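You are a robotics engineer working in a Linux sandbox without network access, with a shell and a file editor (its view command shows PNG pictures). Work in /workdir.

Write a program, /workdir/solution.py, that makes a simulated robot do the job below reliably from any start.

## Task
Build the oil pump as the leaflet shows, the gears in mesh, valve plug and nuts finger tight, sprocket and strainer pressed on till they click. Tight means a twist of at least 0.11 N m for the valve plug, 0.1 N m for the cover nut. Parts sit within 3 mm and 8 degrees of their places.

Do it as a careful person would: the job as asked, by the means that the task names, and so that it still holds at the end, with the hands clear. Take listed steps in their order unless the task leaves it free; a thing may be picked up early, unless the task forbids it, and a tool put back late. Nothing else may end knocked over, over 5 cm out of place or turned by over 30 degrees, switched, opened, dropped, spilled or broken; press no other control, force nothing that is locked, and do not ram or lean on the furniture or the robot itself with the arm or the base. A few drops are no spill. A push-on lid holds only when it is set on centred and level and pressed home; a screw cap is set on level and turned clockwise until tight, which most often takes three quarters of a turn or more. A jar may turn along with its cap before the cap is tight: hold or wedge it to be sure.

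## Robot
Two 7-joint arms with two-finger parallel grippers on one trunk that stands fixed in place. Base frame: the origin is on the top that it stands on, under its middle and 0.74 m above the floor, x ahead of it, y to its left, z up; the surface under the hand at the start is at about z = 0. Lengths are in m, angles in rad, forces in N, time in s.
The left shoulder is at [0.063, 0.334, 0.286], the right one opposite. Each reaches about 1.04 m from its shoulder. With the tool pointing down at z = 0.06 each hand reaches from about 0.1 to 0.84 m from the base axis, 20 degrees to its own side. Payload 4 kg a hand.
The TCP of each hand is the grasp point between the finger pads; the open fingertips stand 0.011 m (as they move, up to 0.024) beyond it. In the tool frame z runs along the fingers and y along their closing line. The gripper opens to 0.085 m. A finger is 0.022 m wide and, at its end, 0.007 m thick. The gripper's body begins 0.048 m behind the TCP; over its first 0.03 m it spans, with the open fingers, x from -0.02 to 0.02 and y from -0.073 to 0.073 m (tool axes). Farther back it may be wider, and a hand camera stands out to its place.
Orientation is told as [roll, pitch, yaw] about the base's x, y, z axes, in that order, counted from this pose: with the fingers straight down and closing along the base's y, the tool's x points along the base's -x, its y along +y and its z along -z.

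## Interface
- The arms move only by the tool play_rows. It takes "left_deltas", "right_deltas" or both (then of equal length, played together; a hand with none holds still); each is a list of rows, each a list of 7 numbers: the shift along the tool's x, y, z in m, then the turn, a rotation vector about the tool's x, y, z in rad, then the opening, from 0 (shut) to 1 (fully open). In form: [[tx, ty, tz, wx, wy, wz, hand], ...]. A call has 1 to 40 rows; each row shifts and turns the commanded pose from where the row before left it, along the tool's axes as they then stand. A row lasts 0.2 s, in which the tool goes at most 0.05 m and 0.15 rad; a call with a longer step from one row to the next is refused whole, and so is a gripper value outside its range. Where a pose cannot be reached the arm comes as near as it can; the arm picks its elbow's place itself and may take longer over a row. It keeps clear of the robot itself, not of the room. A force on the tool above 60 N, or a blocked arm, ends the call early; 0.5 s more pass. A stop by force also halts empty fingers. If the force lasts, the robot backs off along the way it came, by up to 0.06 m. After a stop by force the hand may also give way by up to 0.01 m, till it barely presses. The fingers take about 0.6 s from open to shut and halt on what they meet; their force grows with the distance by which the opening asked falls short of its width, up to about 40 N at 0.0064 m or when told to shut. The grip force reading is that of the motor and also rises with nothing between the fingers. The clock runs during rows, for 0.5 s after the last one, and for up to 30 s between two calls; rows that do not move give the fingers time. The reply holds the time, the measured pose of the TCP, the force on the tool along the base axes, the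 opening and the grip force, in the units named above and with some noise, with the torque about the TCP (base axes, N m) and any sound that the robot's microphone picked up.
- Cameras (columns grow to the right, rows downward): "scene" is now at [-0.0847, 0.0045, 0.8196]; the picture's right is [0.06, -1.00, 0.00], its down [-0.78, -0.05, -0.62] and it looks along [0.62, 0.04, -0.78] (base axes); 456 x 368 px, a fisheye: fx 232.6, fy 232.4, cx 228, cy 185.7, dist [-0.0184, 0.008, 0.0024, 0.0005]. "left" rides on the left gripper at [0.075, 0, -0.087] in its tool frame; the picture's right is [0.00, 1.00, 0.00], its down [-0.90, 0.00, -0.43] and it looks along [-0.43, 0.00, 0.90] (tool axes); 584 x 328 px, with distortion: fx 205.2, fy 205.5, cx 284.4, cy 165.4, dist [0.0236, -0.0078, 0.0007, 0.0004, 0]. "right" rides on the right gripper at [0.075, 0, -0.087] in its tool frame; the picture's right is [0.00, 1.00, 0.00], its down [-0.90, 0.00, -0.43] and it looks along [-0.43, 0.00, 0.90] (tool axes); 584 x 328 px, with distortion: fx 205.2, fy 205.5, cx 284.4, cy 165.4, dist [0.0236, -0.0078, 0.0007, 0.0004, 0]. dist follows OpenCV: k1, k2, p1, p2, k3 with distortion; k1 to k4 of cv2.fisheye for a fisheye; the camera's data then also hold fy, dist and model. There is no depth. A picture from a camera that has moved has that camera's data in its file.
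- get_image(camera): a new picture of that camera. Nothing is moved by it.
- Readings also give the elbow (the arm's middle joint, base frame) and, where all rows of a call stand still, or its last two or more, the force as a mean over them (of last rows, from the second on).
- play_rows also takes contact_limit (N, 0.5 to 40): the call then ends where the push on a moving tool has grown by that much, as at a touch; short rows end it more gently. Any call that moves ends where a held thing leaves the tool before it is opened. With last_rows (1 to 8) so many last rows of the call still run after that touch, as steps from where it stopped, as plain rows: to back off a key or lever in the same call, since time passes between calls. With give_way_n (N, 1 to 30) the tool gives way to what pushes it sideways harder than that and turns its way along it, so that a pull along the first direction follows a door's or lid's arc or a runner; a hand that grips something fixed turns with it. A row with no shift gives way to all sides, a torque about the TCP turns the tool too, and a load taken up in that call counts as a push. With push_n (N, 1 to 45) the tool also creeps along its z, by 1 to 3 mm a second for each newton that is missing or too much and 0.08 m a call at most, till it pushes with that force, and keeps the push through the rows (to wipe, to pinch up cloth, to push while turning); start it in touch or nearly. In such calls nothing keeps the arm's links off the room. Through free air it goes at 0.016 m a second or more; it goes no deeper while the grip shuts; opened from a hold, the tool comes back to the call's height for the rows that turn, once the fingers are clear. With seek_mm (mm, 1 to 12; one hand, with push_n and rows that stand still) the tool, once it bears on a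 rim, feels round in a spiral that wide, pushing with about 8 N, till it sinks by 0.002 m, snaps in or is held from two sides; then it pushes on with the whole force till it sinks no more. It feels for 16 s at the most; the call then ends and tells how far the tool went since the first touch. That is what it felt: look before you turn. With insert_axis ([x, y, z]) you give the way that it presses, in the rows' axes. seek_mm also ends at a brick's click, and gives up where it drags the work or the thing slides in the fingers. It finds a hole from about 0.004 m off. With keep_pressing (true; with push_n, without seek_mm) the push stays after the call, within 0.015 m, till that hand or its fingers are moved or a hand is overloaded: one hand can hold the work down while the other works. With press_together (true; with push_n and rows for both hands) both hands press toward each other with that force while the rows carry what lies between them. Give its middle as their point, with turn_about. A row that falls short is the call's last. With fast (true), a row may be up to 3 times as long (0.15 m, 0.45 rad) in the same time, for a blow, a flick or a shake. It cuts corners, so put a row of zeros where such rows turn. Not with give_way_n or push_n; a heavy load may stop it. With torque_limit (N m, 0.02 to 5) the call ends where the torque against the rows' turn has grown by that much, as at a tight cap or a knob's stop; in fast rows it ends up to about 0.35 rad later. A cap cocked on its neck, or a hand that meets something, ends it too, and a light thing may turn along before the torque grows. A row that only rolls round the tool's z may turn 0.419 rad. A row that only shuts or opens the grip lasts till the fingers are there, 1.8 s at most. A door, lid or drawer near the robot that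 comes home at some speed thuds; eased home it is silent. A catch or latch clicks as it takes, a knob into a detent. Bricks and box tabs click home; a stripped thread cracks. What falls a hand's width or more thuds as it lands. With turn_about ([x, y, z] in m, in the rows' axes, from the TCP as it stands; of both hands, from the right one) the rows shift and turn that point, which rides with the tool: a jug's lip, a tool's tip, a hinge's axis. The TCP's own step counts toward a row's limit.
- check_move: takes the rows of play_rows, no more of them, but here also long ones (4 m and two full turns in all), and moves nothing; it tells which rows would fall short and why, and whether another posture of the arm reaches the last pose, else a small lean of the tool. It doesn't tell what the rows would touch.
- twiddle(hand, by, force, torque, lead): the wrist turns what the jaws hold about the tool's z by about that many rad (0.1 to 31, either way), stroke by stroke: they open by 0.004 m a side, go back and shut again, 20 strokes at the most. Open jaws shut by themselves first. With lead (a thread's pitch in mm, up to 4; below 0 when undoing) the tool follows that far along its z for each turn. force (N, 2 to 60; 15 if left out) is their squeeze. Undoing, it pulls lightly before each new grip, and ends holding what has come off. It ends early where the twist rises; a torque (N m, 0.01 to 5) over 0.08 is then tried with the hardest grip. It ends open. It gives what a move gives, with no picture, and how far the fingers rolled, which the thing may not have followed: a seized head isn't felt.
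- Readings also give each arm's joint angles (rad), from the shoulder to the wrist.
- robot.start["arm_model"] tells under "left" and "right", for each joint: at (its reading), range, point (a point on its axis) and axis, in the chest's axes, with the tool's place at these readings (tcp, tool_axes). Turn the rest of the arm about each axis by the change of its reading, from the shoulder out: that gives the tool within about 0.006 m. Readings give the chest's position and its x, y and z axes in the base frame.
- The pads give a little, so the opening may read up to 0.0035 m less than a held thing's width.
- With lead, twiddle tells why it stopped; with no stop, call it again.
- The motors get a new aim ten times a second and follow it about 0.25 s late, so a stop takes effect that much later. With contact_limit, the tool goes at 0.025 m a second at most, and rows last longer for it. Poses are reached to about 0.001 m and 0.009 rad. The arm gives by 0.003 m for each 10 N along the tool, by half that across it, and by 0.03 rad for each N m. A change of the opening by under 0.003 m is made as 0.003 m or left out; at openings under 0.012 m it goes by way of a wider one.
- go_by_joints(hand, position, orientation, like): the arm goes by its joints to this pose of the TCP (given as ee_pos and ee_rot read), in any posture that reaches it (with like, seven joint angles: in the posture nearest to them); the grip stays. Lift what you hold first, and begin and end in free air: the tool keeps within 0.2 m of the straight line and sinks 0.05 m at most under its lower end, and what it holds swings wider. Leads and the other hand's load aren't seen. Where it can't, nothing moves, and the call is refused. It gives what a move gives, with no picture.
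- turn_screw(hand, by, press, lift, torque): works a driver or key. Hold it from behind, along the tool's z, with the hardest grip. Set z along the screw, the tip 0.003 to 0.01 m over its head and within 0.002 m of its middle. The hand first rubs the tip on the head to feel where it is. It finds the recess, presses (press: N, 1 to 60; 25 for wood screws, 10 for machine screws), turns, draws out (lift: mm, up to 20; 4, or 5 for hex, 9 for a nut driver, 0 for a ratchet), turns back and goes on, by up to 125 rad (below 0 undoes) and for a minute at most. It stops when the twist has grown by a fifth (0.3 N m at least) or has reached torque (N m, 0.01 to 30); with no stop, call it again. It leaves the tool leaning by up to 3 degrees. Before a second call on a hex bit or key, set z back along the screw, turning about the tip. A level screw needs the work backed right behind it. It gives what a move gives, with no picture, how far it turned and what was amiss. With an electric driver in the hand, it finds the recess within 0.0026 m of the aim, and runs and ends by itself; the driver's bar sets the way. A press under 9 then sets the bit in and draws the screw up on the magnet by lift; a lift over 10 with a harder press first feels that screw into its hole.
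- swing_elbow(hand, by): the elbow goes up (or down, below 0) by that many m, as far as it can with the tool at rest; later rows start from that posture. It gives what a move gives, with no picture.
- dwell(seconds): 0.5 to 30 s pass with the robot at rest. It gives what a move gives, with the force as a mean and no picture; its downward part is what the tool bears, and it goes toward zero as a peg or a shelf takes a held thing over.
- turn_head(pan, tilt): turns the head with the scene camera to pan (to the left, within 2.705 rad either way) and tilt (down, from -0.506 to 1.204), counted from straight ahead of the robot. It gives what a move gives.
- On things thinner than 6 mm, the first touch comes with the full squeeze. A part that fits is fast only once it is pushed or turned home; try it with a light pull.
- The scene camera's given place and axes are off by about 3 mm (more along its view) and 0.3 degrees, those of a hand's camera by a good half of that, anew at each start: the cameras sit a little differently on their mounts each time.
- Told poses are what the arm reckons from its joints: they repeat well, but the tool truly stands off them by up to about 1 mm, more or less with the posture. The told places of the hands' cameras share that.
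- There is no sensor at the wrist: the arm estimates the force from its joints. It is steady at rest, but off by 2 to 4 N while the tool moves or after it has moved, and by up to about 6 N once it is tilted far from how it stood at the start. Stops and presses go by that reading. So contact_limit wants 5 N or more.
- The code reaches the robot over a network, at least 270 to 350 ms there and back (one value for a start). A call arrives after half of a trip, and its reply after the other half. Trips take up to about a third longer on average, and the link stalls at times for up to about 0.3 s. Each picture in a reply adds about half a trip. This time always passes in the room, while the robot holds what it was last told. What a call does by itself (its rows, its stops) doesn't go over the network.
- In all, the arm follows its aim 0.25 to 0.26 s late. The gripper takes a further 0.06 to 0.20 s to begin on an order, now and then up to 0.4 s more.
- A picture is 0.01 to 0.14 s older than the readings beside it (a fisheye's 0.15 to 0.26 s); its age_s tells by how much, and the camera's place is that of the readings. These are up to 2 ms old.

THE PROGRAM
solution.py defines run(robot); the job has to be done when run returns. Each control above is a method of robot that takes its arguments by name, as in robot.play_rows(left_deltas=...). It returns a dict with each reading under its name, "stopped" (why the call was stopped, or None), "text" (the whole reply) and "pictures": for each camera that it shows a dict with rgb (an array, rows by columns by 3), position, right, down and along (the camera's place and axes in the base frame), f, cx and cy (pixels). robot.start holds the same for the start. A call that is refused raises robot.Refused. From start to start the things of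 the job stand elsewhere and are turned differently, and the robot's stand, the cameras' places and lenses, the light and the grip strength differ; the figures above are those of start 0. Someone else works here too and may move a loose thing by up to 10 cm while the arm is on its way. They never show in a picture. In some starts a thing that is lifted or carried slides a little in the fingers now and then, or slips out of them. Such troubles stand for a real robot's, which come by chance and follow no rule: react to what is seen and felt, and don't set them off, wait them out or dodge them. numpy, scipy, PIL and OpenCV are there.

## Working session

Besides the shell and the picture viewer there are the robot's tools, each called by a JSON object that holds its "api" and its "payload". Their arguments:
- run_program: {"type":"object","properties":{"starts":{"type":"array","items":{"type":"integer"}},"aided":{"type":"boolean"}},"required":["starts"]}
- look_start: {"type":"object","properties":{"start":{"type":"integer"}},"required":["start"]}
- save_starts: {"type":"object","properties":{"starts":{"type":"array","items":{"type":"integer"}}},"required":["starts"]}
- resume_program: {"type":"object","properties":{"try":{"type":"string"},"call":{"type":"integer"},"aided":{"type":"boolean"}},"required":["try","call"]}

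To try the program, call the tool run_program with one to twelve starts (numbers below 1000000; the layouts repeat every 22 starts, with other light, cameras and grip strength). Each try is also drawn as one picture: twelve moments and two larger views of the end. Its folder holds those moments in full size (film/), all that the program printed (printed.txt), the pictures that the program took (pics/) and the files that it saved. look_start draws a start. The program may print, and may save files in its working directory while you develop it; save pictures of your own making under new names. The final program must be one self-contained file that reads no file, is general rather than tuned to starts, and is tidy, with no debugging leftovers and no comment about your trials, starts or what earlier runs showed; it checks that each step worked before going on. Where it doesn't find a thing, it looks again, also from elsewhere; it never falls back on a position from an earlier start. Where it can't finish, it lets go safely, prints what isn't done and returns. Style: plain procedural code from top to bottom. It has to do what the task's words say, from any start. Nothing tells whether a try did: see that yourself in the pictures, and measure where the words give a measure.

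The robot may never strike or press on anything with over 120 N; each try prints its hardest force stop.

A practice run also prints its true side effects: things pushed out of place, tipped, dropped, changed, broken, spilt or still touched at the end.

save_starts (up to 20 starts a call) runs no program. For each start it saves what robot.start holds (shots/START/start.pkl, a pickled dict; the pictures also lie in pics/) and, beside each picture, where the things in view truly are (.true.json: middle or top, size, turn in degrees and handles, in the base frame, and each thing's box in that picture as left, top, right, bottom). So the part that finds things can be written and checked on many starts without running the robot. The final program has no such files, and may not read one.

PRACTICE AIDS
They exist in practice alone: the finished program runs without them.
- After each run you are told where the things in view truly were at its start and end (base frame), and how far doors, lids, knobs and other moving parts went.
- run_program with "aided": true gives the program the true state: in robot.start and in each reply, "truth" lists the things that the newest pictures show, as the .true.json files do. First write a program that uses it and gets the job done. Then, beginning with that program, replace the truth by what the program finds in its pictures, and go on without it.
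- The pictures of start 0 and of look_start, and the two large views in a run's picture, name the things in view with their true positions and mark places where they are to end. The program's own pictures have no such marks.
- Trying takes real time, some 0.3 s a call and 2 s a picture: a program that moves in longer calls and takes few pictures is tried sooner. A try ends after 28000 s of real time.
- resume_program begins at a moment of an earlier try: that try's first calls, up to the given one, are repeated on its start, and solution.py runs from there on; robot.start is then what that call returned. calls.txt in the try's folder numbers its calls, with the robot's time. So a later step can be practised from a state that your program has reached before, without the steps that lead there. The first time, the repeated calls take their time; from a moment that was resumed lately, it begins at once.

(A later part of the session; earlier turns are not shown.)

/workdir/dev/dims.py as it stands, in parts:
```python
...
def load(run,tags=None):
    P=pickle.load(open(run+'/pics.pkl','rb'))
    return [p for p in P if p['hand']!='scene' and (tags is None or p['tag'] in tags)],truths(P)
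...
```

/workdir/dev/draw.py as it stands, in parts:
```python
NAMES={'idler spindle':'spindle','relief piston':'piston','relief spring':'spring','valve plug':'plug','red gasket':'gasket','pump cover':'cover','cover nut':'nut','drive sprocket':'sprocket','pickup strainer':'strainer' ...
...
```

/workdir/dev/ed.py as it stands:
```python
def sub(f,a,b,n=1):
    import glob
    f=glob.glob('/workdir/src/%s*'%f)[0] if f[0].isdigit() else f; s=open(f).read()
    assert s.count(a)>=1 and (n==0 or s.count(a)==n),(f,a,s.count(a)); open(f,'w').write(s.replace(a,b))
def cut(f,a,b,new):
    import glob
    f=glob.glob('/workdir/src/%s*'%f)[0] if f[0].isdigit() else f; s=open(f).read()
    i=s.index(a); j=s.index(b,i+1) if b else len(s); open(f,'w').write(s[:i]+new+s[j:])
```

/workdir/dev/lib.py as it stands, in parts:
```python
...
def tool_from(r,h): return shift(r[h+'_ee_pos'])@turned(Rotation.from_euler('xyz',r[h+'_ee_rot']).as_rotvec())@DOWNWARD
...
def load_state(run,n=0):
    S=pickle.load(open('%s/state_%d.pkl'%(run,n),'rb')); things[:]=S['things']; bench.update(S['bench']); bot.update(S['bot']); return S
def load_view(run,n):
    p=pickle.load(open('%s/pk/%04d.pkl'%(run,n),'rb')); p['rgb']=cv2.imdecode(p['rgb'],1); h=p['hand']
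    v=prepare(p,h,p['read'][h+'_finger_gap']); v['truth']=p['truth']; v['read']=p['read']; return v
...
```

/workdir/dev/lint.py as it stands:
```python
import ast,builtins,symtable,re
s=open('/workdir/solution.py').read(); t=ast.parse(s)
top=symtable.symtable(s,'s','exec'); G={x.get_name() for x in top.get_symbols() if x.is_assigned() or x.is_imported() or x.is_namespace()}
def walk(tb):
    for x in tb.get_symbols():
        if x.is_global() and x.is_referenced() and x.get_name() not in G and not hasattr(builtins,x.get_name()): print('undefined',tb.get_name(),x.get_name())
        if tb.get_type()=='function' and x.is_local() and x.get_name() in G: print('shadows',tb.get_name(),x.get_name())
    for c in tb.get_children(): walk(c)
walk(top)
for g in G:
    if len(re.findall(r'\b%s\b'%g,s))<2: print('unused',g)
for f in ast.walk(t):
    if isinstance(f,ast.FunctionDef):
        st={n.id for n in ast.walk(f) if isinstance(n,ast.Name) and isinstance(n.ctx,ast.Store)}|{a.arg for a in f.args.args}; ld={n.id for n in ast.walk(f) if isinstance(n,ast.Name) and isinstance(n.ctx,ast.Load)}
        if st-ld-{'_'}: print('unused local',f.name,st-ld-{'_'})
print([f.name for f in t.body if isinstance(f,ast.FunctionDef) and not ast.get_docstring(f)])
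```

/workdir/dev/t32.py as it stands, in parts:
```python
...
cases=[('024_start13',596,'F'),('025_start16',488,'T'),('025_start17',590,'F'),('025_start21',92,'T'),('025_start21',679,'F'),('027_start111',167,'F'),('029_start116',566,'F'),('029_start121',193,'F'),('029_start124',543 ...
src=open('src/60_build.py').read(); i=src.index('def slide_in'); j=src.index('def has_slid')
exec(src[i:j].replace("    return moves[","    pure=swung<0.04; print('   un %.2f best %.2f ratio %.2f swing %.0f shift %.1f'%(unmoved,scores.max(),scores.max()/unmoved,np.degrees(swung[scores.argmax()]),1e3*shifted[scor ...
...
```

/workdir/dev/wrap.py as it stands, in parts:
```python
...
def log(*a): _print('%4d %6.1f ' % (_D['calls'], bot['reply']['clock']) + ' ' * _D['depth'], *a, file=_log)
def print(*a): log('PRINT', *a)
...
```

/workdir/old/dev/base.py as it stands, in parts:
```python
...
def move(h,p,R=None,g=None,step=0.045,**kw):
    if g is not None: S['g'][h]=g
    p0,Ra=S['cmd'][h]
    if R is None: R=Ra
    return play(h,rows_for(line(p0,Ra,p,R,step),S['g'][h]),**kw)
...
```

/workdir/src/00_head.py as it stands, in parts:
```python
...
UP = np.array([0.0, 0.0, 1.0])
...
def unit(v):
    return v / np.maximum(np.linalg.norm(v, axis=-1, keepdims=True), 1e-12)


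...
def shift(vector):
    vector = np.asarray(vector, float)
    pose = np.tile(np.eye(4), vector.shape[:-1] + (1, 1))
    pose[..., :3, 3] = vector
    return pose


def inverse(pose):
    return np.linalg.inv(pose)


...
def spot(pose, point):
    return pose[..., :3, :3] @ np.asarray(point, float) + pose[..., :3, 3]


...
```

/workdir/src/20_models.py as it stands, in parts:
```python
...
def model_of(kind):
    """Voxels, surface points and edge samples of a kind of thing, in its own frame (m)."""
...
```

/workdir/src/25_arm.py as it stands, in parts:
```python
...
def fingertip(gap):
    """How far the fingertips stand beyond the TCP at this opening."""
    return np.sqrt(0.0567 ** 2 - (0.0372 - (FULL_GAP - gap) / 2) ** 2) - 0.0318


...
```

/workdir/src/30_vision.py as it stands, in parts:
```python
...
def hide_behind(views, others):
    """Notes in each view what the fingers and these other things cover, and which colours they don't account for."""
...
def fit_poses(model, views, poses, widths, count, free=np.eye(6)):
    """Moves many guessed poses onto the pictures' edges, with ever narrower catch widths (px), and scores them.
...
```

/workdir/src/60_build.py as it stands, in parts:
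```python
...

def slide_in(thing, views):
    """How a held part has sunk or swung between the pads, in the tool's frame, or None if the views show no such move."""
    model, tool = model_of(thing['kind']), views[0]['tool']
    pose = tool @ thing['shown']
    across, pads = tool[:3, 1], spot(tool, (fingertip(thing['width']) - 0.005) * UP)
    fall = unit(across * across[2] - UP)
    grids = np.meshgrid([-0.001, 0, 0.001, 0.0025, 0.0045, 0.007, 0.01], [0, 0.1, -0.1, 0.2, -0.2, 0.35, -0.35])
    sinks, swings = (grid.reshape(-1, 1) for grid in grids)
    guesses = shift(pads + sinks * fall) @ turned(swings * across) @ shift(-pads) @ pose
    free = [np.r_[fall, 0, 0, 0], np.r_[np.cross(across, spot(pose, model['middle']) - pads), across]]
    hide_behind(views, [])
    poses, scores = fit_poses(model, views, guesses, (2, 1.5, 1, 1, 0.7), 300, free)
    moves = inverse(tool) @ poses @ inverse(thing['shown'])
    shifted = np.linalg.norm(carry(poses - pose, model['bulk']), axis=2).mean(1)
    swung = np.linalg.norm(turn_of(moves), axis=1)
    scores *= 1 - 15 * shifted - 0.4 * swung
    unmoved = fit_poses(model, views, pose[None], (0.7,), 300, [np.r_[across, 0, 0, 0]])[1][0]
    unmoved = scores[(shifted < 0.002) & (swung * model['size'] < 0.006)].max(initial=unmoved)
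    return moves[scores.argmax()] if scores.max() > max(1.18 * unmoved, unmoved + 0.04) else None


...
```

```bash
cd /workdir; python3 - <<'E'
exec(open('dev/ed.py').read())
cut('60','def slide_in','def has_slid','''def slide_in(thing, views):
    """How a held part has sunk between the pads, in the tool's frame, or None if the views show no such move."""
    model, tool = model_of(thing['kind']), views[0]['tool']
    pose, across = tool @ thing['shown'], tool[:3, 1]
    fall = unit(across * across[2] - UP)
    guesses = shift(np.outer([-0.001, 0, 0.001, 0.0025, 0.0045, 0.007, 0.01], fall)) @ pose
    hide_behind(views, [])
    poses, scores = fit_poses(model, views, guesses, (2, 1.5, 1, 1, 0.7), 300, [np.r_[fall, 0, 0, 0]])
    sunk = np.linalg.norm((poses - pose)[:, :3, 3], axis=1)
    scores *= 1 - 15 * sunk
    unmoved = fit_poses(model, views, pose[None], (0.7,), 300, [np.r_[across, 0, 0, 0]])[1][0]
    unmoved = scores[sunk < 0.002].max(initial=unmoved)
    if scores.max() < max(1.18 * unmoved, unmoved + 0.04):
        return None
    return inverse(tool) @ poses[scores.argmax()] @ inverse(thing['shown'])


''')
E
cat > dev/t33.py <<'E'
exec(open('/workdir/dev/lib.py').read())
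import os
tot=0
for run in sorted(glob.glob('runs/02[5-9]_*')+glob.glob('runs/03[03]_*')):
    if not os.path.exists(run+'/track.pkl') or run[5:8] in ('026','028'): continue
    try: load_state(run)
    except Exception as e: print('skip',run); continue
    T,G=pickle.load(open(run+'/track.pkl','rb')); prev=None
    L=open(run+'/log.txt').read().split('\n')
    hs={int(l.split()[0]):('= True' in l) for l in L if '< has_slid' in l}
    for call,hand,b,a in G or []:
        if call not in hs: continue
        try: p=pickle.load(open('%s/pk/%04d.pkl'%(run,call),'rb')); v=load_view(run,call)
        except Exception: continue
        tool=tool_from(p['read'],hand); kind=b['kind']; m=model_of(kind)['middle']
        c=[x for x in p['truth'] or [] if NAMES.get(x['name'],x['name'])==kind]
        if not c: continue
        pb=tool@b['in_hand']
        x=min(c,key=lambda x:np.linalg.norm(np.array(x['centre'])-spot(pb,m)))
        eb=(np.array(x['centre'])-spot(pb,m))*1e3
        tot+=1
        mv=slide_in(b,[v])
        if mv is not None or np.linalg.norm(eb)>2.6:
            ea=eb if mv is None else (np.array(x['centre'])-spot(tool@mv@b['in_hand'],m))*1e3
            print(run[5:],call,kind.ljust(10),'DET' if mv is not None else 'mis',hs[call],'before',np.round(eb,1),'after',np.round(ea,1))
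print(tot)
E
time python3 dev/t33.py 2>&1 | tail -50
```

```text
025_start16 488 nut        mis True before [ 0.8 -0.8 -2.5] after [ 0.8 -0.8 -2.5]
025_start16 910 strainer   mis False before [19.8 19.4 -8.4] after [19.8 19.4 -8.4]
025_start17 616 strainer   mis False before [-2.   0.6 -2.4] after [-2.   0.6 -2.4]
025_start17 622 strainer   mis False before [-1.2  0.6 -2.3] after [-1.2  0.6 -2.3]
025_start21 92 idler gear DET True before [-1.6 -0.1 -4. ] after [-1.6 -0.1  1.1]
025_start21 181 drive gear DET False before [-0.1  0.8  1.2] after [-0.1  0.8  3.6]
025_start21 679 nut        DET True before [-0.6 -0.2 -0.2] after [-0.6 -0.1  2.4]
027_start111 167 piston     DET True before [0.2 0.  1. ] after [ 0.2  0.  -2.2]
027_start111 230 spring     DET False before [-0.   0.6  1. ] after [-0.   0.6 -1.8]
027_start115 522 nut        mis False before [ 0.8 -2.5  0.6] after [ 0.8 -2.5  0.6]
029_start121 63 spindle    DET False before [ 0.  -0.6  1.5] after [ 0.  -0.6 15.7]
029_start121 193 spring     DET True before [-0.   0.   0.1] after [-0.1  0.   3.7]
030_start130 76 spindle    mis True before [-3.8 -3.4 -0.4] after [-3.8 -3.4 -0.4]
030_start130 108 idler gear mis False before [-0.5  1.  -2.9] after [-0.5  1.  -2.9]
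033_start134 247 piston     DET False before [-1.2  1.   2. ] after [-1.   1.3 -3.3]
033_start136 494 sprocket   DET True before [-0.1 -0.  -0.2] after [-0.1 -0.  -2.7]
033_start137 102 idler gear DET True before [-0.8 -0.7 -1.9] after [-0.8 -0.7  0.8]
033_start138 491 nut        DET False before [ 0.1 -0.4 -0.2] after [ 0.1 -0.4 -2.2]
033_start142 162 piston     DET True before [-0.6 -0.3 -2.8] after [-0.6 -0.3  0.9]
612
real	0m58.139s
user	0m55.278s
sys	0m4.062s
```

```bash
cd /workdir; python3 - <<'E'
exec(open('dev/ed.py').read())
cut('60','def slide_in','def has_slid','''def slide_in(thing, views):
    """How a held part has sunk between the pads, in the tool's frame, or None if the views show no such move."""
    model, tool = model_of(thing['kind']), views[0]['tool']
    pose = tool @ thing['shown']
    across, pads = tool[:3, 1], spot(tool, (fingertip(thing['width']) - 0.005) * UP)
    fall = unit(across * across[2] - UP)
    sink, swing = np.r_[fall, 0, 0, 0], np.r_[np.cross(across, spot(pose, model['middle']) - pads), across]
    hide_behind(views, [])
    guesses = shift(np.outer([0.0025, 0.0045, 0.007, 0.01], fall)) @ pose
    poses, scores = fit_poses(model, views, guesses, (2, 1.5, 1, 1, 0.7), 300, [sink])
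    sunk = (poses - pose)[:, :3, 3] @ fall
    scores *= (sunk > 0.002) * (1 - 15 * sunk)
    guesses = shift(np.outer([-0.001, 0, 0.001], fall)) @ pose
    near, unmoved = fit_poses(model, views, guesses, (1.5, 1, 1, 0.7), 300, [sink, swing, np.r_[across, 0, 0, 0]])
    unmoved = unmoved[(near - pose)[:, :3, 3] @ fall < 0.002].max(initial=0)
    if scores.max() < max(1.18 * unmoved, unmoved + 0.04):
        return None
    return inverse(tool) @ poses[scores.argmax()] @ inverse(thing['shown'])


''')
E
time python3 dev/t33.py 2>&1 | tail -50
```

```text
025_start16 488 nut        DET True before [ 0.8 -0.8 -2.5] after [ 0.8 -0.8 -0.3]
025_start16 910 strainer   mis False before [19.8 19.4 -8.4] after [19.8 19.4 -8.4]
025_start17 616 strainer   mis False before [-2.   0.6 -2.4] after [-2.   0.6 -2.4]
025_start17 622 strainer   mis False before [-1.2  0.6 -2.3] after [-1.2  0.6 -2.3]
025_start21 92 idler gear DET True before [-1.6 -0.1 -4. ] after [-1.6 -0.1  1.1]
025_start21 679 nut        DET True before [-0.6 -0.2 -0.2] after [-0.6 -0.1  2.4]
027_start115 522 nut        mis False before [ 0.8 -2.5  0.6] after [ 0.8 -2.5  0.6]
030_start130 76 spindle    DET True before [-3.8 -3.4 -0.4] after [-3.8 -3.4 17.9]
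030_start130 108 idler gear mis False before [-0.5  1.  -2.9] after [-0.5  1.  -2.9]
033_start137 102 idler gear DET True before [-0.8 -0.7 -1.9] after [-0.8 -0.7  0.8]
033_start142 162 piston     mis True before [-0.6 -0.3 -2.8] after [-0.6 -0.3 -2.8]
612
real	1m1.321s
user	0m57.023s
sys	0m4.487s
```

```bash
cd /workdir; python3 - <<'E'
exec(open('dev/ed.py').read())
sub('60',"scores *= (sunk > 0.002) * (1 - 15 * sunk)","scores *= (0.002 < sunk) * (sunk < 0.012) * (1 - 15 * sunk)")
E
python3 dev/lint.py; awk 'length>130{print FILENAME": "FNR": "length}' src/*.py; wc -l src/*.py; cat src/00_head.py; cat src/40_motion.py
```

```text
shadows circle x
shadows hexagon x
shadows slab x
shadows slab k
shadows slab sx
shadows slab sy
shadows model_of k
shadows joints_for k
shadows prepare k
shadows genexpr d
shadows genexpr s
shadows views_on k
shadows candidates x
shadows candidates_on_housing x
shadows find_leaflet x
shadows genexpr k
shadows room_to_points k
shadows room_to_points x
shadows settle_pump x
shadows look k
shadows look x
shadows searches x
shadows grip_styles past
shadows pick_options k
shadows plan_direct k
shadows free_spots x
shadows free_spots k
shadows plan_shift k
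shadows plan_drag x
shadows genexpr k
shadows neighbours_of k
shadows hold_by_flats k
shadows overlay k
shadows __init__ s
shadows __getattr__ s
shadows call k
shadows call d
shadows _fmt x
shadows g k
shadows _true x
shadows _after_inspect k
shadows _after_survey k
shadows _after_grip k
shadows _keep k
shadows _after_height k
shadows _after_fit k
shadows lambda k
shadows lambda k
shadows lambda k
shadows lambda s
unused truths
unused local _after_inspect {'b'}
unused local _after_grip {'r'}
unused local _after_height {'r', 'b'}
unused local run {'real'}
['bench_middle', 'of_kind', 'others_than', 'middle_of', 'unit', 'turned', 'about_y', 'about_z', 'every', 'shift', 'inverse', 'carry', 'spot', 'turn_of', 'tilt_of', 'circle', 'hexagon', 'slab', 'box_corners', 'pixel_of', 'shows_as', 'lies_between', 'behind_leaflet', 'bodies_near', 'other_way_up', 'reading', 'tool_of', 'stay', 'straight_path', 'rise', 'joint_path', 'scene_toward', 'loose', 'release_room', 'nearest_loose', 'height_over', 'heard_click', 'withdraw', 'truths', 'overlay', 'sheet', 'log', 'print', 'pz', 'tz', '_snap', '_fmt', '_trace', '_true', '_after_inspect', '_after_survey', '_after_grip', '_keep', '_after_height', '_dump', '_after_fit', 'slide_in', 'follow_route', 'run']
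src/35_find.py: 288: 131
src/35_find.py: 298: 134
    95 src/00_head.py
    91 src/10_shapes.py
   116 src/20_models.py
    59 src/25_arm.py
   199 src/30_vision.py
   345 src/35_find.py
   245 src/40_motion.py
   214 src/45_look.py
   208 src/50_grasp.py
   487 src/60_build.py
  2059 total
"""Builds the oil pump as its leaflet shows.

Every thing on the bench has a simple solid model that is fitted to the edges and colours in the hand cameras'
pictures. Poses are 4 x 4 matrices in the base frame, lengths are in m unless a table says mm.
"""
import functools
import itertools

import cv2
import numpy as np
from scipy import ndimage
from scipy.spatial import cKDTree
from scipy.spatial.transform import Rotation

HANDS = ('left', 'right')
UP = np.array([0.0, 0.0, 1.0])
bot = {}
bench = {}
things = []


class Setback(Exception):
    """A step went wrong, and can be tried again."""


class Stuck(Exception):
    """The job can't be taken further."""


def bench_middle():
    return (bench['low'][1] + bench['high'][1]) / 2


def of_kind(*kinds):
    return [thing for thing in things if thing['kind'] in kinds]


def others_than(*left_out):
    return [thing for thing in things if not any(thing is out for out in left_out) and thing['pose'] is not None]


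def middle_of(thing):
    return spot(thing['pose'], model_of(thing['kind'])['middle'])


# ---------------------------------------------------------------- poses

def unit(v):
    return v / np.maximum(np.linalg.norm(v, axis=-1, keepdims=True), 1e-12)


def turned(vector):
    vector = np.asarray(vector, float)
    pose = np.tile(np.eye(4), vector.shape[:-1] + (1, 1))
    pose[..., :3, :3] = Rotation.from_rotvec(vector.reshape(-1, 3)).as_matrix().reshape(vector.shape + (3,))
    return pose


def about_y(angle):
    return turned(np.multiply.outer(angle, [0, 1, 0]))


def about_z(angle):
    return turned(np.multiply.outer(angle, UP))


def every(degrees, first=0):
    return np.radians(np.arange(first, 360, degrees))


def shift(vector):
    vector = np.asarray(vector, float)
    pose = np.tile(np.eye(4), vector.shape[:-1] + (1, 1))
    pose[..., :3, 3] = vector
    return pose


def inverse(pose):
    return np.linalg.inv(pose)


def carry(pose, points):
    return points @ pose[..., :3, :3].swapaxes(-1, -2) + pose[..., None, :3, 3]


def spot(pose, point):
    return pose[..., :3, :3] @ np.asarray(point, float) + pose[..., :3, 3]


def turn_of(pose):
    return Rotation.from_matrix(pose[..., :3, :3]).as_rotvec()


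def tilt_of(pose):
    return np.arccos(np.clip(pose[..., 2, 2], -1, 1))


# ---------------------------------------------------------------- room to move

def points_of(others, near, radius, over=0.0):
    """Surface points of these things, within radius of a place and over a height."""
    points = np.concatenate([carry(other['pose'], model_of(other['kind'])['hull']) for other in others])
    return np.r_[points[(np.linalg.norm(points[:, :2] - near[:2], axis=1) < radius) & (points[:, 2] > over)], [[0, 0, -1]]]


def room_to_points(tools, boxes, points):
    """For each tool pose, the gap between the gripper's boxes and the nearest of the points."""
    room = np.empty(len(tools))
    points = np.float32(points.T)
    for k, back in enumerate(np.float32(inverse(tools))):
        x, y, z = back[:3, :3] @ points + back[:3, 3:]
        close = (z < 0.045) & (np.abs(y) < 0.11) & (np.abs(x) < np.where(z < -0.06, 0.12, 0.04))
        local = np.stack([x[close], np.abs(y[close]), z[close]])
        room[k] = np.maximum(boxes[:, 0, :, None] - local, local - boxes[:, 1, :, None]).max(1).min(initial=0.02)
    return room


def room_to_bench(tools, boxes):
    """For each tool pose, the gripper's height over the mat and its gap to the walls behind and left of the mat."""
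    corners = box_corners(boxes).reshape(-1, 3)
    corners = carry(tools, np.r_[corners, corners * [1, -1, 1]])
    return corners[..., 2].min(-1), (bench['high'] - 0.02 - corners[..., :2]).min((-1, -2))


def room_at(tools, narrow, wide, points):
    """For each tool pose, the room around the gripper as it opens from narrow to wide."""
    boxes = gripper_boxes(narrow, wide)
    height, wall = room_to_bench(tools, boxes)
    room = np.minimum(4 * (height - 0.0007), wall)
    room[room > 0] = np.minimum(room[room > 0], room_to_points(tools[room > 0], boxes, points))
    return room


def link_room(hand, angles, stray=0.0):
    """The gap between an arm's links and the walls or the head's post."""
    elbow, wrist, tool = arm_at(hand, angles)
    wall = np.minimum((bench['high'] - elbow[..., :2]).min(-1) - 0.07 - stray, (bench['high'] - wrist[..., :2]).min(-1) - 0.065)
    joints = SHOULDERS[hand], elbow, wrist, spot(tool, [0, 0, -0.1])
    links = np.concatenate([np.linspace(a, b, 6) for a, b in zip(joints, joints[1:])])
    return np.minimum(wall, np.linalg.norm(links[..., :2], axis=-1).min(0) - 0.115)


def arm_spare(hand, tools, like=UNBENT):
    """Joint angles for these tool poses, and how far the arm is from its limits and from the room (below 0: no go).
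    The straighter the wrist, the more the elbow strays during rows."""
    angles, spare = joints_for(hand, tools, like)
    stray = 0.016 / np.maximum(np.abs(angles[..., 5]), 0.1)
    return angles, np.minimum(spare, 5 * link_room(hand, angles, stray))


def price(hand, tools, room):
    """What it costs an arm to work at these tool poses with so much room; endless where it can't."""
    angles, spare = arm_spare(hand, tools)
    for over, height in ((tools, 0.16), (tools @ shift(-0.045 * UP * (tools[:, 2:3, 3] < 0.08)), 0.13)):
        spare = np.minimum(spare, arm_spare(hand, shift(np.maximum(height - over[:, 2:3, 3], 0) * UP) @ over, angles)[1])
    swing = 0 if bot['parked'][hand] else np.abs(angles - reading(hand, 'joint angles')).max(-1)
    cost = 0.0015 / np.maximum(room, 1e-4) + 0.03 / np.maximum(spare, 1e-3) + 0.1 * swing + 0.05 * angles[..., 6] ** 2
    for failed in bot['failures'][hand]:
        cost += (np.linalg.norm(tools[:, :3, 3] - failed[:3, 3], axis=1) < 0.05) & (np.abs(tools - failed).max((1, 2)) < 0.3)
    return np.where((spare > 0.01) & (room > 0.0005), cost, np.inf)


# ---------------------------------------------------------------- moves

def ask(control, **arguments):
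    """Calls one of the robot's controls, and notices when a held part has left the fingers."""
    bot['reply'] = getattr(bot['robot'], control)(**arguments)
    for hand, thing in bot['held'].items():
        if thing and reading(hand, 'finger_gap') < bot['opening'][hand] * FULL_GAP + 0.001:
            bot['held'][hand] = None
            thing.update(pose=None, last=tool_of(hand)[:3, 3] * [1, 1, 0])
            raise Setback(f"the {thing['kind']} slipped out of the fingers")
    return bot['reply']


def reading(hand, name):
    return np.array(bot['reply'][f'{hand}_{name}'], float)


def tool_of(hand):
    return shift(reading(hand, 'ee_pos')) @ turned(Rotation.from_euler('xyz', reading(hand, 'ee_rot')).as_rotvec()) @ DOWNWARD


def picture(hand):
    """A view from a hand's camera, brought into the frame of the tool's readings."""
    taken = bot['robot'].get_image(camera=hand)['pictures'][hand]
    bot['bias'][hand].append(taken['position'] - (tool_of(hand) @ CAMERA)[:3, 3])
    return prepare(taken, hand, float(reading(hand, 'finger_gap')))


def commanded(hand):
    """The pose from which the next rows will count: the last one asked for, if the tool got there."""
    asked, tool = bot['asked'][hand], tool_of(hand)
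    return tool if asked is None or np.abs(asked - tool)[:3, 3].max() > 0.005 or np.abs(asked - tool).max() > 0.04 else asked


def follow(hand, path, **options):
    """Takes the tool from its commanded pose through a path of poses; tells whether it was stopped.
    An elbow that has strayed toward the wall is raised again."""
    steps = inverse(np.r_[commanded(hand)[None], path[:-1]]) @ path
    rows = np.c_[steps[:, :3, 3], turn_of(steps), np.full(len(steps), bot['opening'][hand])].tolist()
    bot['asked'][hand] = None
    stopped = bool(ask('play_rows', **{hand + '_deltas': rows}, **options)['stopped'])
    if bench['high'][1] - reading(hand, 'elbow')[1] < 0.078:
        ask('swing_elbow', hand=hand, by=0.2)
    if not stopped and 'push_n' not in options:
        bot['asked'][hand] = path[-1]
    return stopped


def stay(hand, rows, **options):
    return follow(hand, np.tile(commanded(hand), (rows, 1, 1)), **options)


def straight_path(start, goal, pace):
    step = inverse(start) @ goal
    share = np.linspace(0, 1, 2 + int(max(np.linalg.norm(step[:3, 3]), np.linalg.norm(turn_of(step)) / 4) / pace))[1:, None]
    return start @ shift(share * step[:3, 3]) @ turned(share * turn_of(step))


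def glide(hand, goal, pace=0.025, **options):
    """Takes the tool straight to goal, by so much a row; tells whether it was stopped."""
    return follow(hand, straight_path(commanded(hand), goal, pace), **options)


def rise(hand, height, **options):
    return glide(hand, shift(height * UP) @ commanded(hand), **options)


def set_gap(hand, gap):
    """Opens or shuts the fingers toward a gap, and gives the gap that they reach."""
    opening = float(np.clip(gap / FULL_GAP, 0, 1))
    if opening != bot['opening'][hand]:
        bot['opening'][hand] = opening
        stay(hand, 2)
    return float(reading(hand, 'finger_gap'))


def joint_path(start, goal):
    return np.linspace(start, goal, 2 + int(np.abs(goal - start).sum() / 0.1))


def by_joints(hand, goal, like=UNBENT, halvings=3):
    """Takes an arm to goal with its elbow up. Where the robot knows no way, it goes in two halves."""
    angles, asked = joints_for(hand, goal, like)[0], bot['asked'][hand]
    try:
        bot['asked'][hand] = None
        ask('go_by_joints', hand=hand, position=goal[:3, 3].tolist(), like=angles.tolist(),
            orientation=Rotation.from_matrix((goal @ DOWNWARD)[:3, :3]).as_euler('xyz').tolist())
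    except bot['robot'].Refused:
        bot['asked'][hand] = asked
        if not halvings:
            raise
        halfway = (angles + reading(hand, 'joint angles')) / 2
        by_joints(hand, arm_at(hand, halfway)[2], halfway, halvings - 1)
        return by_joints(hand, goal, like, halvings - 1)
    if np.linalg.norm(tool_of(hand)[:3, 3] - goal[:3, 3]) > 0.015 or np.abs(tool_of(hand) - goal).max() > 0.1:
        bot['failures'][hand].append(goal)
        raise Setback(f'the {hand} arm was stopped on its way')
    bot['asked'][hand] = bot['arrived'][hand] = goal


def lowest(hand, tool):
    """Height of the lowest point of the gripper and of what it holds."""
    gap = float(reading(hand, 'finger_gap'))
    height = room_to_bench(tool, gripper_boxes(gap, gap))[0]
    held = bot['held'][hand]
    return height if held is None else min(height, foot_of(held['kind'], tool @ held['in_hand']))


def path_room(hand, tools):
    """The least room that the gripper and what it holds have along these tool poses, over the low things."""
    boxes = gripper_boxes(0, FULL_GAP)
    radius = np.ptp(tools[:, :2, 3], axis=0).sum() / 2 + 0.4
    points = points_of(others_than(bot['held'][hand]), tools[:, :3, 3].mean(0), radius, 0.06)
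    room = min(room_to_points(tools, boxes, points).min(), room_to_bench(tools, boxes)[1].min())
    return min(room, min(lowest(hand, tool) for tool in tools[::3]) - (0.08 if bot['held'][hand] else 0.065))


def route_room(hand, stops, like):
    """The least room that arm and gripper have when the joints go straight from one tool pose to the next."""
    now = reading(hand, 'joint angles')
    angles, spare = arm_spare(hand, np.array(stops), np.array([now] + [UNBENT] * (len(stops) - 2) + [like]))
    angles[0] += now - joints_for(hand, tool_of(hand), now)[0]
    strained_lift = spare[0] < 0 and stops[0][2, 3] > tool_of(hand)[2, 3] + 0.03
    path = np.concatenate([joint_path(a, b) for a, b in zip(angles, angles[1:])])
    room = min(path_room(hand, arm_at(hand, path)[2]), link_room(hand, path).min() + 0.015, 10 * spare[1:].min())
    return room - 0.02 * strained_lift


def home_of(hand):
    """A tool pose in free air in front of the arm."""
    return shift([0.3, SIDES[hand] * 0.12, 0.33]) @ about_z(np.pi - SIDES[hand] * 0.7) @ DOWNWARD


def follow_route(hand, goal, like=UNBENT):
    """Lifts the tool and takes it by the joints to goal or straight over it, on the shortest route that has room."""
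    routes = []
    for level in (0.102, 0.125, 0.16, 0.28):
        ends = [shift(max(0, level - lowest(hand, end)) * UP) @ end for end in (commanded(hand), goal)]
        routes += [ends, [ends[0], home_of(hand), ends[1]]]
    route = next((stops for stops in sorted(routes, key=len) if route_room(hand, stops, like) > 0.012), None)
    route = route or max(routes, key=lambda stops: route_room(hand, stops, like) - 0.03 * stops[0][2, 3])
    if route[0][2, 3] > tool_of(hand)[2, 3] + 0.003:
        glide(hand, route[0])
    try:
        for stop in route[1:-1]:
            by_joints(hand, stop)
        by_joints(hand, route[-1], like)
    except bot['robot'].Refused:
        bot['failures'][hand].append(goal)
        glide(hand, bot['arrived'][hand], contact_limit=10)
        by_joints(hand, home_of(hand))
        raise Setback(f'the {hand} arm found no way') from None


def park(hand):
    """Puts an arm away, high over its own shoulder."""
    if not bot['parked'][hand]:
        goal = arm_at(hand, [0.35 if hand == 'left' else 0, 0.03, 0, 0.6, 0, 1.6, 0])[2]
        (follow_route if tool_of(hand)[2, 3] < 0.26 else by_joints)(hand, goal)
        bot['parked'][hand] = True


def travel(hand, goal, then=None):
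    """Takes the tool to goal over the top of everything on the bench, in a posture from which it can go on to the
    pose then. The other arm is put away."""
    park(HANDS[hand == 'left'])
    bot['parked'][hand] = False
    like = joints_for(hand, goal if then is None else then)[0]
    swing = np.abs(joints_for(hand, goal, like)[0] - reading(hand, 'joint angles')).max()
    distance = np.linalg.norm((goal - tool_of(hand))[:2, 3])
    if swing > 0.6 or (distance > 0.006 and path_room(hand, straight_path(tool_of(hand), goal, 0.015)) < 0.012):
        follow_route(hand, goal, like)
    if lowest(hand, goal) > 0.08:
        if np.linalg.norm((goal - tool_of(hand))[:3, 3]) > 0.003:
            glide(hand, goal)
    elif glide(hand, goal, contact_limit=10) and np.linalg.norm((goal - tool_of(hand))[:3, 3]) > 0.004:
        bot['failures'][hand].append(goal)
        raise Setback('the hand met something on its way down')
```

```bash
cd /workdir; cat src/35_find.py
```

```text
# ---------------------------------------------------------------- finding things

# The tilts at which things are looked for; kinds that aren't named may lie any way up.
LEANING = {**dict.fromkeys(('pump', 'gear block', 'valve block', 'rest'), (0,)),
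           **dict.fromkeys(('spindle', 'spring', 'idler gear', 'piston'), (0, 0.4, 0.8, 1.2, 1.57)),
           'gasket': (0, 0.25, 0.5), 'cover': (0, 0.25, 0.5, np.pi)}
TWO_FACED = ('spindle', 'idler gear', 'spring', 'gasket')
LARGE_TO_SMALL = (('pump',), ('gasket', 'cover', 'gear block', 'valve block'),
                  ('rest', 'strainer', 'sprocket', 'drive gear', 'idler gear'), ('spindle', 'spring', 'plug', 'piston', 'nut'))
FLAT = np.eye(6)[[0, 1, 5]]
VOXEL = 0.004
GOOD_FIT = 0.36


@functools.cache
def colours_of(kind):
    """For each label, how surely this kind of thing shows it."""
    return np.max([shows_as(material) for material in model_of(kind)['skins']], 0)


def foot_of(kind, pose):
    """The height of a thing's lowest point."""
    return (model_of(kind)['edges'][:, 0] @ pose[2, :3]).min() + pose[2, 3]


@functools.cache
def attitudes(kind):
    """Poses in which a kind of thing may lie, with its middle over the origin and its lowest point on the mat."""
    model = model_of(kind)
    pitch = 2 * np.pi / model['fold']
    spins = np.linspace(0, pitch, max(1, round(pitch / (0.17 if model['size'] > 0.1 else 0.3))), endpoint=False)
    poses = []
    for tilt in LEANING.get(kind, (0, 0.4, 0.8, 1.2, 1.65, 2.1, np.pi)):
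        for heading in np.linspace(0, 2 * np.pi, max(1, round(16 * np.sin(tilt))), endpoint=False):
            poses += list(about_z(heading) @ about_y(tilt) @ about_z(spins - heading) @ shift(-model['middle']))
    return np.array([shift(-foot_of(kind, pose) * UP) @ pose for pose in poses])


def views_on(views, place, count):
    """The nearest views in which a place is in the picture and mostly uncovered."""
    worth = []
    for view in views:
        uv, depth = project(view, place + 0.008 * np.r_[np.eye(3), -np.eye(3)[:2]])
        row, column, inside = pixel_of(view, uv)
        worth.append((inside & (depth < view['depth'][row, column] + 0.012)).mean() / np.linalg.norm(view['eye'] - place))
    return [views[k] for k in np.argsort(worth)[::-1][:count] if worth[k] > 0]


def lies_between(place, low, high):
    return np.all((low < place[:2]) & (place[:2] < high))


def behind_leaflet(points, margin):
    local = carry(inverse(of_kind('leaflet')[0]['pose']), points)
    return (local[:, 2] < margin) & (np.abs(local[:, 1]) < 0.215 + margin)


def over_housing(points):
    """Which points lie over the pump's gear housing or its valve."""
    pose = of_kind('pump')[0]['pose']
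    if pose is None:
        return np.zeros(len(points), bool)
    return (np.abs(carry(inverse(pose), points)[:, :2] - [0.025, 0]) < [0.08, 0.045]).all(1)


def strange_voxels(views, low, high):
    """Voxels between two corners that show neither as mat nor as a known thing, with each label's share of the views."""
    shape = np.r_[np.ceil((high - low) / VOXEL).astype(int), 22]
    cells = np.indices(shape, np.int16).reshape(3, -1).T
    points = (cells + np.float32(0.5)) * VOXEL + np.float32([*low, 0])
    keep = ~behind_leaflet(points, 0.006) & ((cells[:, 2] < 13) | over_housing(points))
    cells, points, counts = cells[keep], points[keep], np.zeros((keep.sum(), len(LABELS)), np.uint8)
    for view in views:
        uv, depth = project(view, points)
        row, column, inside = pixel_of(view, uv)
        seen = np.flatnonzero(inside & (depth < np.minimum(view['depth'][row, column], 0.5)))
        counts[seen, view['fresh'][row[seen], column[seen]]] += 1
        keep = counts[:, 0] < 3 + 0.5 * counts[:, 1:-1].sum(1)
        cells, points, counts = cells[keep], points[keep], counts[keep]
    shares = counts / (counts[:, :-1].sum(1, keepdims=True) + np.float32(0.3) * counts[:, -1:] + 1)
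    return dict(corner=np.r_[low, 0], cell=VOXEL, shape=shape, cells=cells, shares=shares)


def colour_share(kind, pose, views):
    """How much of a thing's outline in the views is filled by its own colours, unless other things account for them."""
    model = model_of(kind)
    own = every_pixel = 0
    for view in views:
        uv, depth = project(view, carry(pose, model['hull']))
        row, column, inside = pixel_of(view, uv)
        seen = inside & (depth < view['depth'][row, column] + 0.005)
        for name, weight in (('labels', 0.4), ('fresh', 0.6)):
            own += weight * colours_of(kind)[view[name][row[seen], column[seen]]].sum()
        every_pixel += seen.sum()
    return own / (every_pixel + 0.1 * len(model['hull']))


def bodies_near(kind, pose, others):
    middle = spot(pose, model_of(kind)['middle'])
    for other in others:
        model = model_of(other['kind'])
        if np.linalg.norm(spot(other['pose'], model['middle']) - middle) < (model['size'] + model_of(kind)['size']) / 2 + 0.01:
            yield model, inverse(other['pose'])


def overlap(kind, pose, others):
    """How much of a thing would lie inside the mat or other things."""
    points = carry(pose, model_of(kind)['bulk'])
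    inside = (points[:, 2] < -0.002) | behind_leaflet(points, -0.005)
    for model, back in bodies_near(kind, pose, others):
        inside |= filled(model, model['core'], carry(back, points))
    return inside.mean()


def footing(kind, pose, others):
    """How far a thing floats over what is under it, and whether another thing props it up."""
    points = carry(pose, model_of(kind)['hull'])
    drops = np.arange(-0.006, 0.02, 0.001)
    air, propped = foot_of(kind, pose), False
    for model, back in bodies_near(kind, pose, others):
        touches = filled(model, model['body'], carry(back, points - drops[:, None, None] * UP)).sum(1)
        air = min(air, drops[touches > 0.01 * len(points)].min(initial=1) - 0.001)
        raised = points[points[:, 2] > points[:, 2].min() + 0.004]
        propped |= filled(model, model['body'], carry(back, raised + 0.0025 * np.r_[np.eye(3)[:2], -np.eye(3)][:, None])).any()
    return air, propped


def rested(kind, pose, others):
    """The pose that a thing would topple into on level ground, set down on what is under it."""
    model = model_of(kind)
    angles = np.radians(np.arange(-90, 91))
    middle = spot(pose, model['middle'])
    poses = shift(middle) @ turned(np.outer(angles, unit(np.cross(UP, pose[:3, 2])))) @ shift(-middle) @ pose
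    height = (poses[:, 2, :3] @ (model['balance'] - model['edges'][::5, 0]).T).max(1)
    lows = np.flatnonzero(height <= ndimage.minimum_filter1d(height, 21))
    pose = poses[lows[np.abs(angles[lows]).argmin()]]
    if abs(pose[2, 2]) > 0.995:
        pose = shift(middle) @ turned(np.cross(pose[:3, 2] * np.sign(pose[2, 2]), UP)) @ shift(-middle) @ pose
    for _ in range(2):
        air = footing(kind, pose, others)[0]
        pose = shift(-air * UP) @ pose
        if air > -0.0065:
            break
    return pose


def other_way_up(kind, pose):
    return pose @ shift(2 * model_of(kind)['middle']) @ about_y(np.pi) @ about_z(np.pi)


def judge(kind, poses, views, others):
    """The likeliest pose near some guessed ones, with its score. Poses of plain rest are favoured."""
    model = model_of(kind)
    widths, count = (2.5, 2, 1.5, 1.5, 1, 1), 250
    poses = np.r_[poses, poses @ about_z(np.pi)] if model['fold'] == 1 else poses
    poses, scores = fit_poses(model, views, poses, widths, count, FLAT if LEANING.get(kind) == (0,) else np.eye(6))
    options = [(score, pose, False) for score, pose in zip(scores, poses)]
    if LEANING.get(kind) != (0,):
        poses = poses[np.argsort(-scores)[:3]]
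        upright = attitudes(kind)[attitudes(kind)[:, 2, 2] > 0.999] if model['size'] < 0.1 else np.zeros((0, 4, 4))
        upright = shift(spot(poses[0], model['middle']) - model['middle'][2] * UP) @ upright
        poses = np.array([rested(kind, pose, others) for pose in (*poses, *upright)])
        poses, scores = fit_poses(model, views, poses, (3,) + widths, count, FLAT)
        options += [(score * (1.2 if model['size'] < 0.1 else 1.08), pose, True) for score, pose in zip(scores, poses)]
    best = dict(kind=kind, pose=poses[0], score=0)
    for score, pose, at_rest in sorted(options, key=lambda option: -option[0]):
        if kind in TWO_FACED and pose[2, 2] < 0:
            pose = other_way_up(kind, pose)
        score *= 1 - (0.12 if kind == 'piston' else 0.07) * tilt_of(pose)
        if score > best['score']:
            floating, propped = footing(kind, pose, others)
            score *= min(1, 0.3 + colour_share(kind, pose, views)) * np.interp(overlap(kind, pose, others), (0.1, 0.4), (1, 0.3))
            if model['size'] < 0.1:
                score *= np.interp(floating, (0.002, 0.01), (1, 0.6)) * (1 if at_rest or propped else 0.85)
            best = dict(kind=kind, pose=pose, score=score) if score > best['score'] else best
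    return best


def candidates(kind, views, voxels, count):
    """Fits a kind of thing at so many places where its colours gather."""
    model, flat = model_of(kind), LEANING.get(kind) == (0,)
    votes = np.zeros(voxels['shape'], np.float32)
    votes[tuple(voxels['cells'].T)] = voxels['shares'] @ colours_of(kind)
    votes = ndimage.gaussian_filter(votes, 0.6)
    width = np.ptp(model['hull'][:, 1])
    window = np.clip(np.array([width, width, model['height']]) / VOXEL, 2, [99, 99, 5]).astype(int)
    heat = ndimage.uniform_filter(votes, window).max(2)
    probes = model['hull'][np.random.default_rng(0).permutation(len(model['hull']))[:50]]
    probes = carry(attitudes(kind), probes)
    span = np.linspace(-1, 1, 9 if model['size'] > 0.2 else 7 if model['size'] > 0.1 else 5) * max(0.005, 0.25 * model['size'])
    rows, columns = np.indices(heat.shape)
    found = []
    for _ in range(count):
        peak = np.unravel_index(heat.argmax(), heat.shape)
        if heat[peak] < 0.07:
            break
        heat[np.hypot(rows - peak[0], columns - peak[1]) * VOXEL < max(0.012, 0.3 * model['size'])] = 0
        place = voxels['corner'] + np.r_[np.add(peak, 0.5) * VOXEL, 0]
        levels = (0,) if flat else (0, 0.009, 0.016, 0.0285, 0.053, 0.063) if over_housing(place[None])[0] else (0, 0.009, 0.016)
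        places = place + np.array([[x, y, z] for x in span for y in span for z in levels])
        fill = np.array([filled(voxels, votes, probes + foot).mean(1) for foot in places])
        chosen = np.argsort(-fill.ravel())[:20]
        chosen = np.r_[chosen, (fill.argmax(0) * len(probes) + np.arange(len(probes)))[np.argsort(-fill.max(0))[:100]]]
        poses = shift(places[chosen // len(probes)]) @ attitudes(kind)[chosen % len(probes)]
        near = views_on(views, spot(poses[0], model['middle']), 5)
        if near:
            widths, samples = ((8, 6, 5, 4, 3, 2), 90) if model['size'] > 0.1 else ((4, 3, 2.5, 2, 1.5), 60)
            poses, scores = fit_poses(model, near, poses, widths, samples, FLAT if flat else np.eye(6))
            found.append(judge(kind, poses[np.argsort(-scores)[:10]], near, others_than()))
    return found


def new_edges(view, others):
    """A view in which the edges that these things account for count for little, and their colours for nothing."""
    known = np.zeros(view['fingers'].shape, np.uint8)
    for other in others:
        points = visible_edges(model_of(other['kind']), spot(inverse(other['pose']), view['eye']), 6000)[:, :3]
        known[pixel_of(view, project(view, carry(other['pose'], points))[0])[:2]] = 1
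    points = view['points'].copy()
    points[cv2.dilate(known, np.ones((3, 3), np.uint8))[pixel_of(view, points)[:2]] > 0, 2] *= 0.2
    return dict(view, points=points, fresh=view['labels'])


def relief_cells(points):
    """The cells of these points in a height map around the pump."""
    cells = np.int32((points - of_kind('pump')[0]['pose'][:3, 3]) / 0.003 + 50).clip(0, 99)
    return cells[..., 0], cells[..., 1]


def depth_in(ground, kind, poses):
    """How deep a thing in these poses reaches into a relief of the pump."""
    points = carry(poses, model_of(kind)['bulk'][:80])
    return (ground[relief_cells(points)] - points[..., 2]).max(1)


def candidates_on_housing(kind, views):
    """Fits a kind of thing all over the housing's top by its edges alone, since colours don't tell steel from steel.
    The best fits are shaken and fitted again, round after round. The score allows for the faintness of such edges."""
    model, pump, chance = model_of(kind), of_kind('pump')[0]['pose'], np.random.default_rng(0)
    under = [other for other in others_than() if over_housing(middle_of(other)[None])[0]]
    views = [new_edges(view, under) for view in views_on(views, spot(pump, 0.06 * UP), 6)]
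    if len(views) < 5:
        return []
    points, ground = points_of(under, pump[:3, 3], 0.14), np.zeros((100, 100))
    np.maximum.at(ground, relief_cells(points), points[:, 2])
    ground, step = ndimage.grey_erosion(ground, 2), 0.12 * model['size']
    places = [[x, y, 0] for x in np.arange(-0.042, 0.043, step) for y in np.arange(-0.033, 0.034, step)]
    poses = (pump @ shift(places)[:, None] @ attitudes(kind)).reshape(-1, 4, 4)
    poses[:, 2, 3] += depth_in(ground, kind, poses)
    for width, count in ((3, 400), (2.5, 200), (2, 100), (1.5, 50), (1.5, 10)):
        poses, scores = fit_poses(model, views, poses, (width + 1, width + 0.5, width), 90)
        scores *= np.interp(np.abs(depth_in(ground, kind, poses)), (0.004, 0.015), (1, 0.5)) * (1 - 0.07 * tilt_of(poses))
        best = poses[np.argsort(-scores)[:count]]
        middles = spot(best, model['middle'])
        nudge, twist = chance.normal(size=(2, 12, count, 3)) * np.linspace(0, 1, 12)[:, None, None]
        poses = (shift(middles + 0.004 * nudge) @ turned(0.01 / model['size'] * twist) @ shift(-middles) @ best).reshape(-1, 4, 4)
    guess = judge(kind, best, views, others_than())
    return [dict(guess, score=1.5 * guess['score'])]


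def doubts_on(guess):
    """The scores that closer looks have given to this kind of thing at about this place, where they were poor."""
    return [doubted['score'] for doubted in bot['doubted'] if doubted['kind'] == guess['kind']
            and np.linalg.norm(middle_of(doubted) - middle_of(guess)) < 0.015 + 0.3 * model_of(guess['kind'])['size']]


def trust_in(guess):
    """A guess's score, or the worst that a closer look has given it."""
    return min([guess['score']] + doubts_on(guess))


def clashes(guess, others):
    """Whether a guess takes up the room of other things, or swallows a part that fits better."""
    better = [other for other in others if other['kind'] in HOLDS and other['score'] > guess['score']]
    return (overlap(guess['kind'], guess['pose'], others) > 0.2
            or any(overlap(other['kind'], other['pose'], [guess]) > 0.35 for other in better))


def find(kinds, views, low, high, guesses=(), enough=0.21):
    """Gives poses to missing things of these kinds that the views show between two corners, the surest first.
    Loose parts of like colour and size compete for each place, and one that fitted poorly moves to a good one."""
    for group in LARGE_TO_SMALL:
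        wanted = [thing for thing in of_kind(*group) if thing['pose'] is None and thing['kind'] in kinds]
        if not wanted:
            continue
        rivals = [thing for thing in of_kind(*group) if thing['kind'] in HOLDS and not thing['fixed'] and thing['pose'] is not None
                  and any(colours_of(thing['kind']) @ colours_of(missing['kind']) > 0.5 for missing in wanted)]
        hide_behind(views, others_than())
        voxels = strange_voxels(views, np.maximum(low, bench['low']), np.minimum(high, bench['high']))
        count = int((2 * len(wanted) + 3) * np.clip(np.prod(np.subtract(high, low)) / 0.1, 0.6, 1))
        found, spare = [guess for guess in guesses if guess['kind'] in group], []
        for kind in dict.fromkeys(thing['kind'] for thing in wanted + rivals):
            found += candidates(kind, views, voxels, count)
        for thing in wanted:
            if 'in_hand' in thing and colours_of(thing['kind'])[LABELS.index('grey')]:
                found += [guess for guess in candidates_on_housing(thing['kind'], views) if lies_between(middle_of(guess), low, high)]
        for guess in sorted(found, key=trust_in, reverse=True):
            likelier = [other for other in spare if other['score'] > guess['score'] + 0.1]
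            if guess['score'] > enough and not clashes(guess, others_than() + likelier):
                takers = [thing for thing in wanted + rivals if thing['kind'] == guess['kind']]
                thing = min(takers, key=lambda taker: 0 if taker['pose'] is None else taker['score'])
                if thing['pose'] is None or thing['score'] < GOOD_FIT < guess['score'] - 0.1:
                    thing.update(guess)
                else:
                    spare.append(guess)


def find_leaflet(leaflet, views):
    """The leaflet leans on its stand at the bench's far side, facing the robot. Its lower edge is found first, then its sides."""
    model, middle = model_of('leaflet'), bench_middle()
    places = [[x, y, 0.134] for x in bench['high'][0] - np.arange(0.1, 0.24, 0.02) for y in middle + np.arange(-0.16, 0.17, 0.02)]
    poses = (shift(places)[:, None] @ about_z(np.array([-0.06, 0.06])) @ about_y(-1.047)).reshape(-1, 4, 4)
    poses, scores = fit_poses(model, views, poses, (16, 12, 8, 6, 4, 3, 2), 90, FLAT)
    poses = poses[scores.argmax()] @ shift([[x, y, 0] for x in (-0.012, 0, 0.012) for y in np.arange(-0.12, 0.121, 0.008)])
    poses[:, 2, 3] = 0.134
    poses, scores = fit_poses(model, views, poses, (5, 4, 3, 2, 2), 300, FLAT)
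    spots = np.array([[x, side * y, 0] for x in (-0.16, -0.153, -0.144, -0.12)
                      for y in (0.04, 0.12, 0.2, 0.22, 0.235) for side in (1, -1)])
    beside = (np.abs(spots[:, :2]) > [0.1485, 0.21]).any(1)
    right = seen = 0
    for view in views:
        row, column, inside = pixel_of(view, project(view, carry(poses, spots))[0])
        inside &= view['fingers'][row, column] > 0
        right += (inside & ((view['labels'][row, column] == LABELS.index('mat')) == beside)).sum(1)
        seen += inside.sum(1)
    scores *= (right / (seen + 1)) ** 2
    leaflet.update(pose=poses[scores.argmax()], score=scores.max())


def mat_corners(scene):
    """The near right and far left corners of the green mat in a picture of the head's fisheye camera, or None."""
    places = np.stack(np.meshgrid(np.arange(-0.4, 1.0, 0.005), np.arange(-1.1, 1.1, 0.005), [0.0], indexing='ij'), -1)[:, :, 0]
    local = (places - scene['position']) @ np.array([scene['right'], scene['down'], scene['along']]).T
    radius = np.maximum(np.hypot(local[..., 0], local[..., 1]), 1e-9)
    angle = np.arctan2(radius, local[..., 2])
    scale = angle * np.polyval([*scene['dist'][::-1], 1], angle ** 2) / radius
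    maps = (np.float32(scene[c] + scene[f] * scale * local[..., k]) for k, (c, f) in enumerate((('cx', 'f'), ('cy', 'fy'))))
    red, green, blue = cv2.remap(scene['rgb'], *maps, cv2.INTER_LINEAR).astype(float).transpose(2, 0, 1)
    greenish = (green > 1.12 * red) & (green > 1.08 * blue) & (green > 25)
    regions, _ = ndimage.label(ndimage.binary_opening(greenish, np.ones((3, 3))))
    sizes = np.bincount(regions.ravel())
    mat = places[(regions > 0) & (sizes[regions] > 400), :2]
    return np.percentile(mat, [0.3, 99.7], axis=0) if len(mat) > 4000 else None
```

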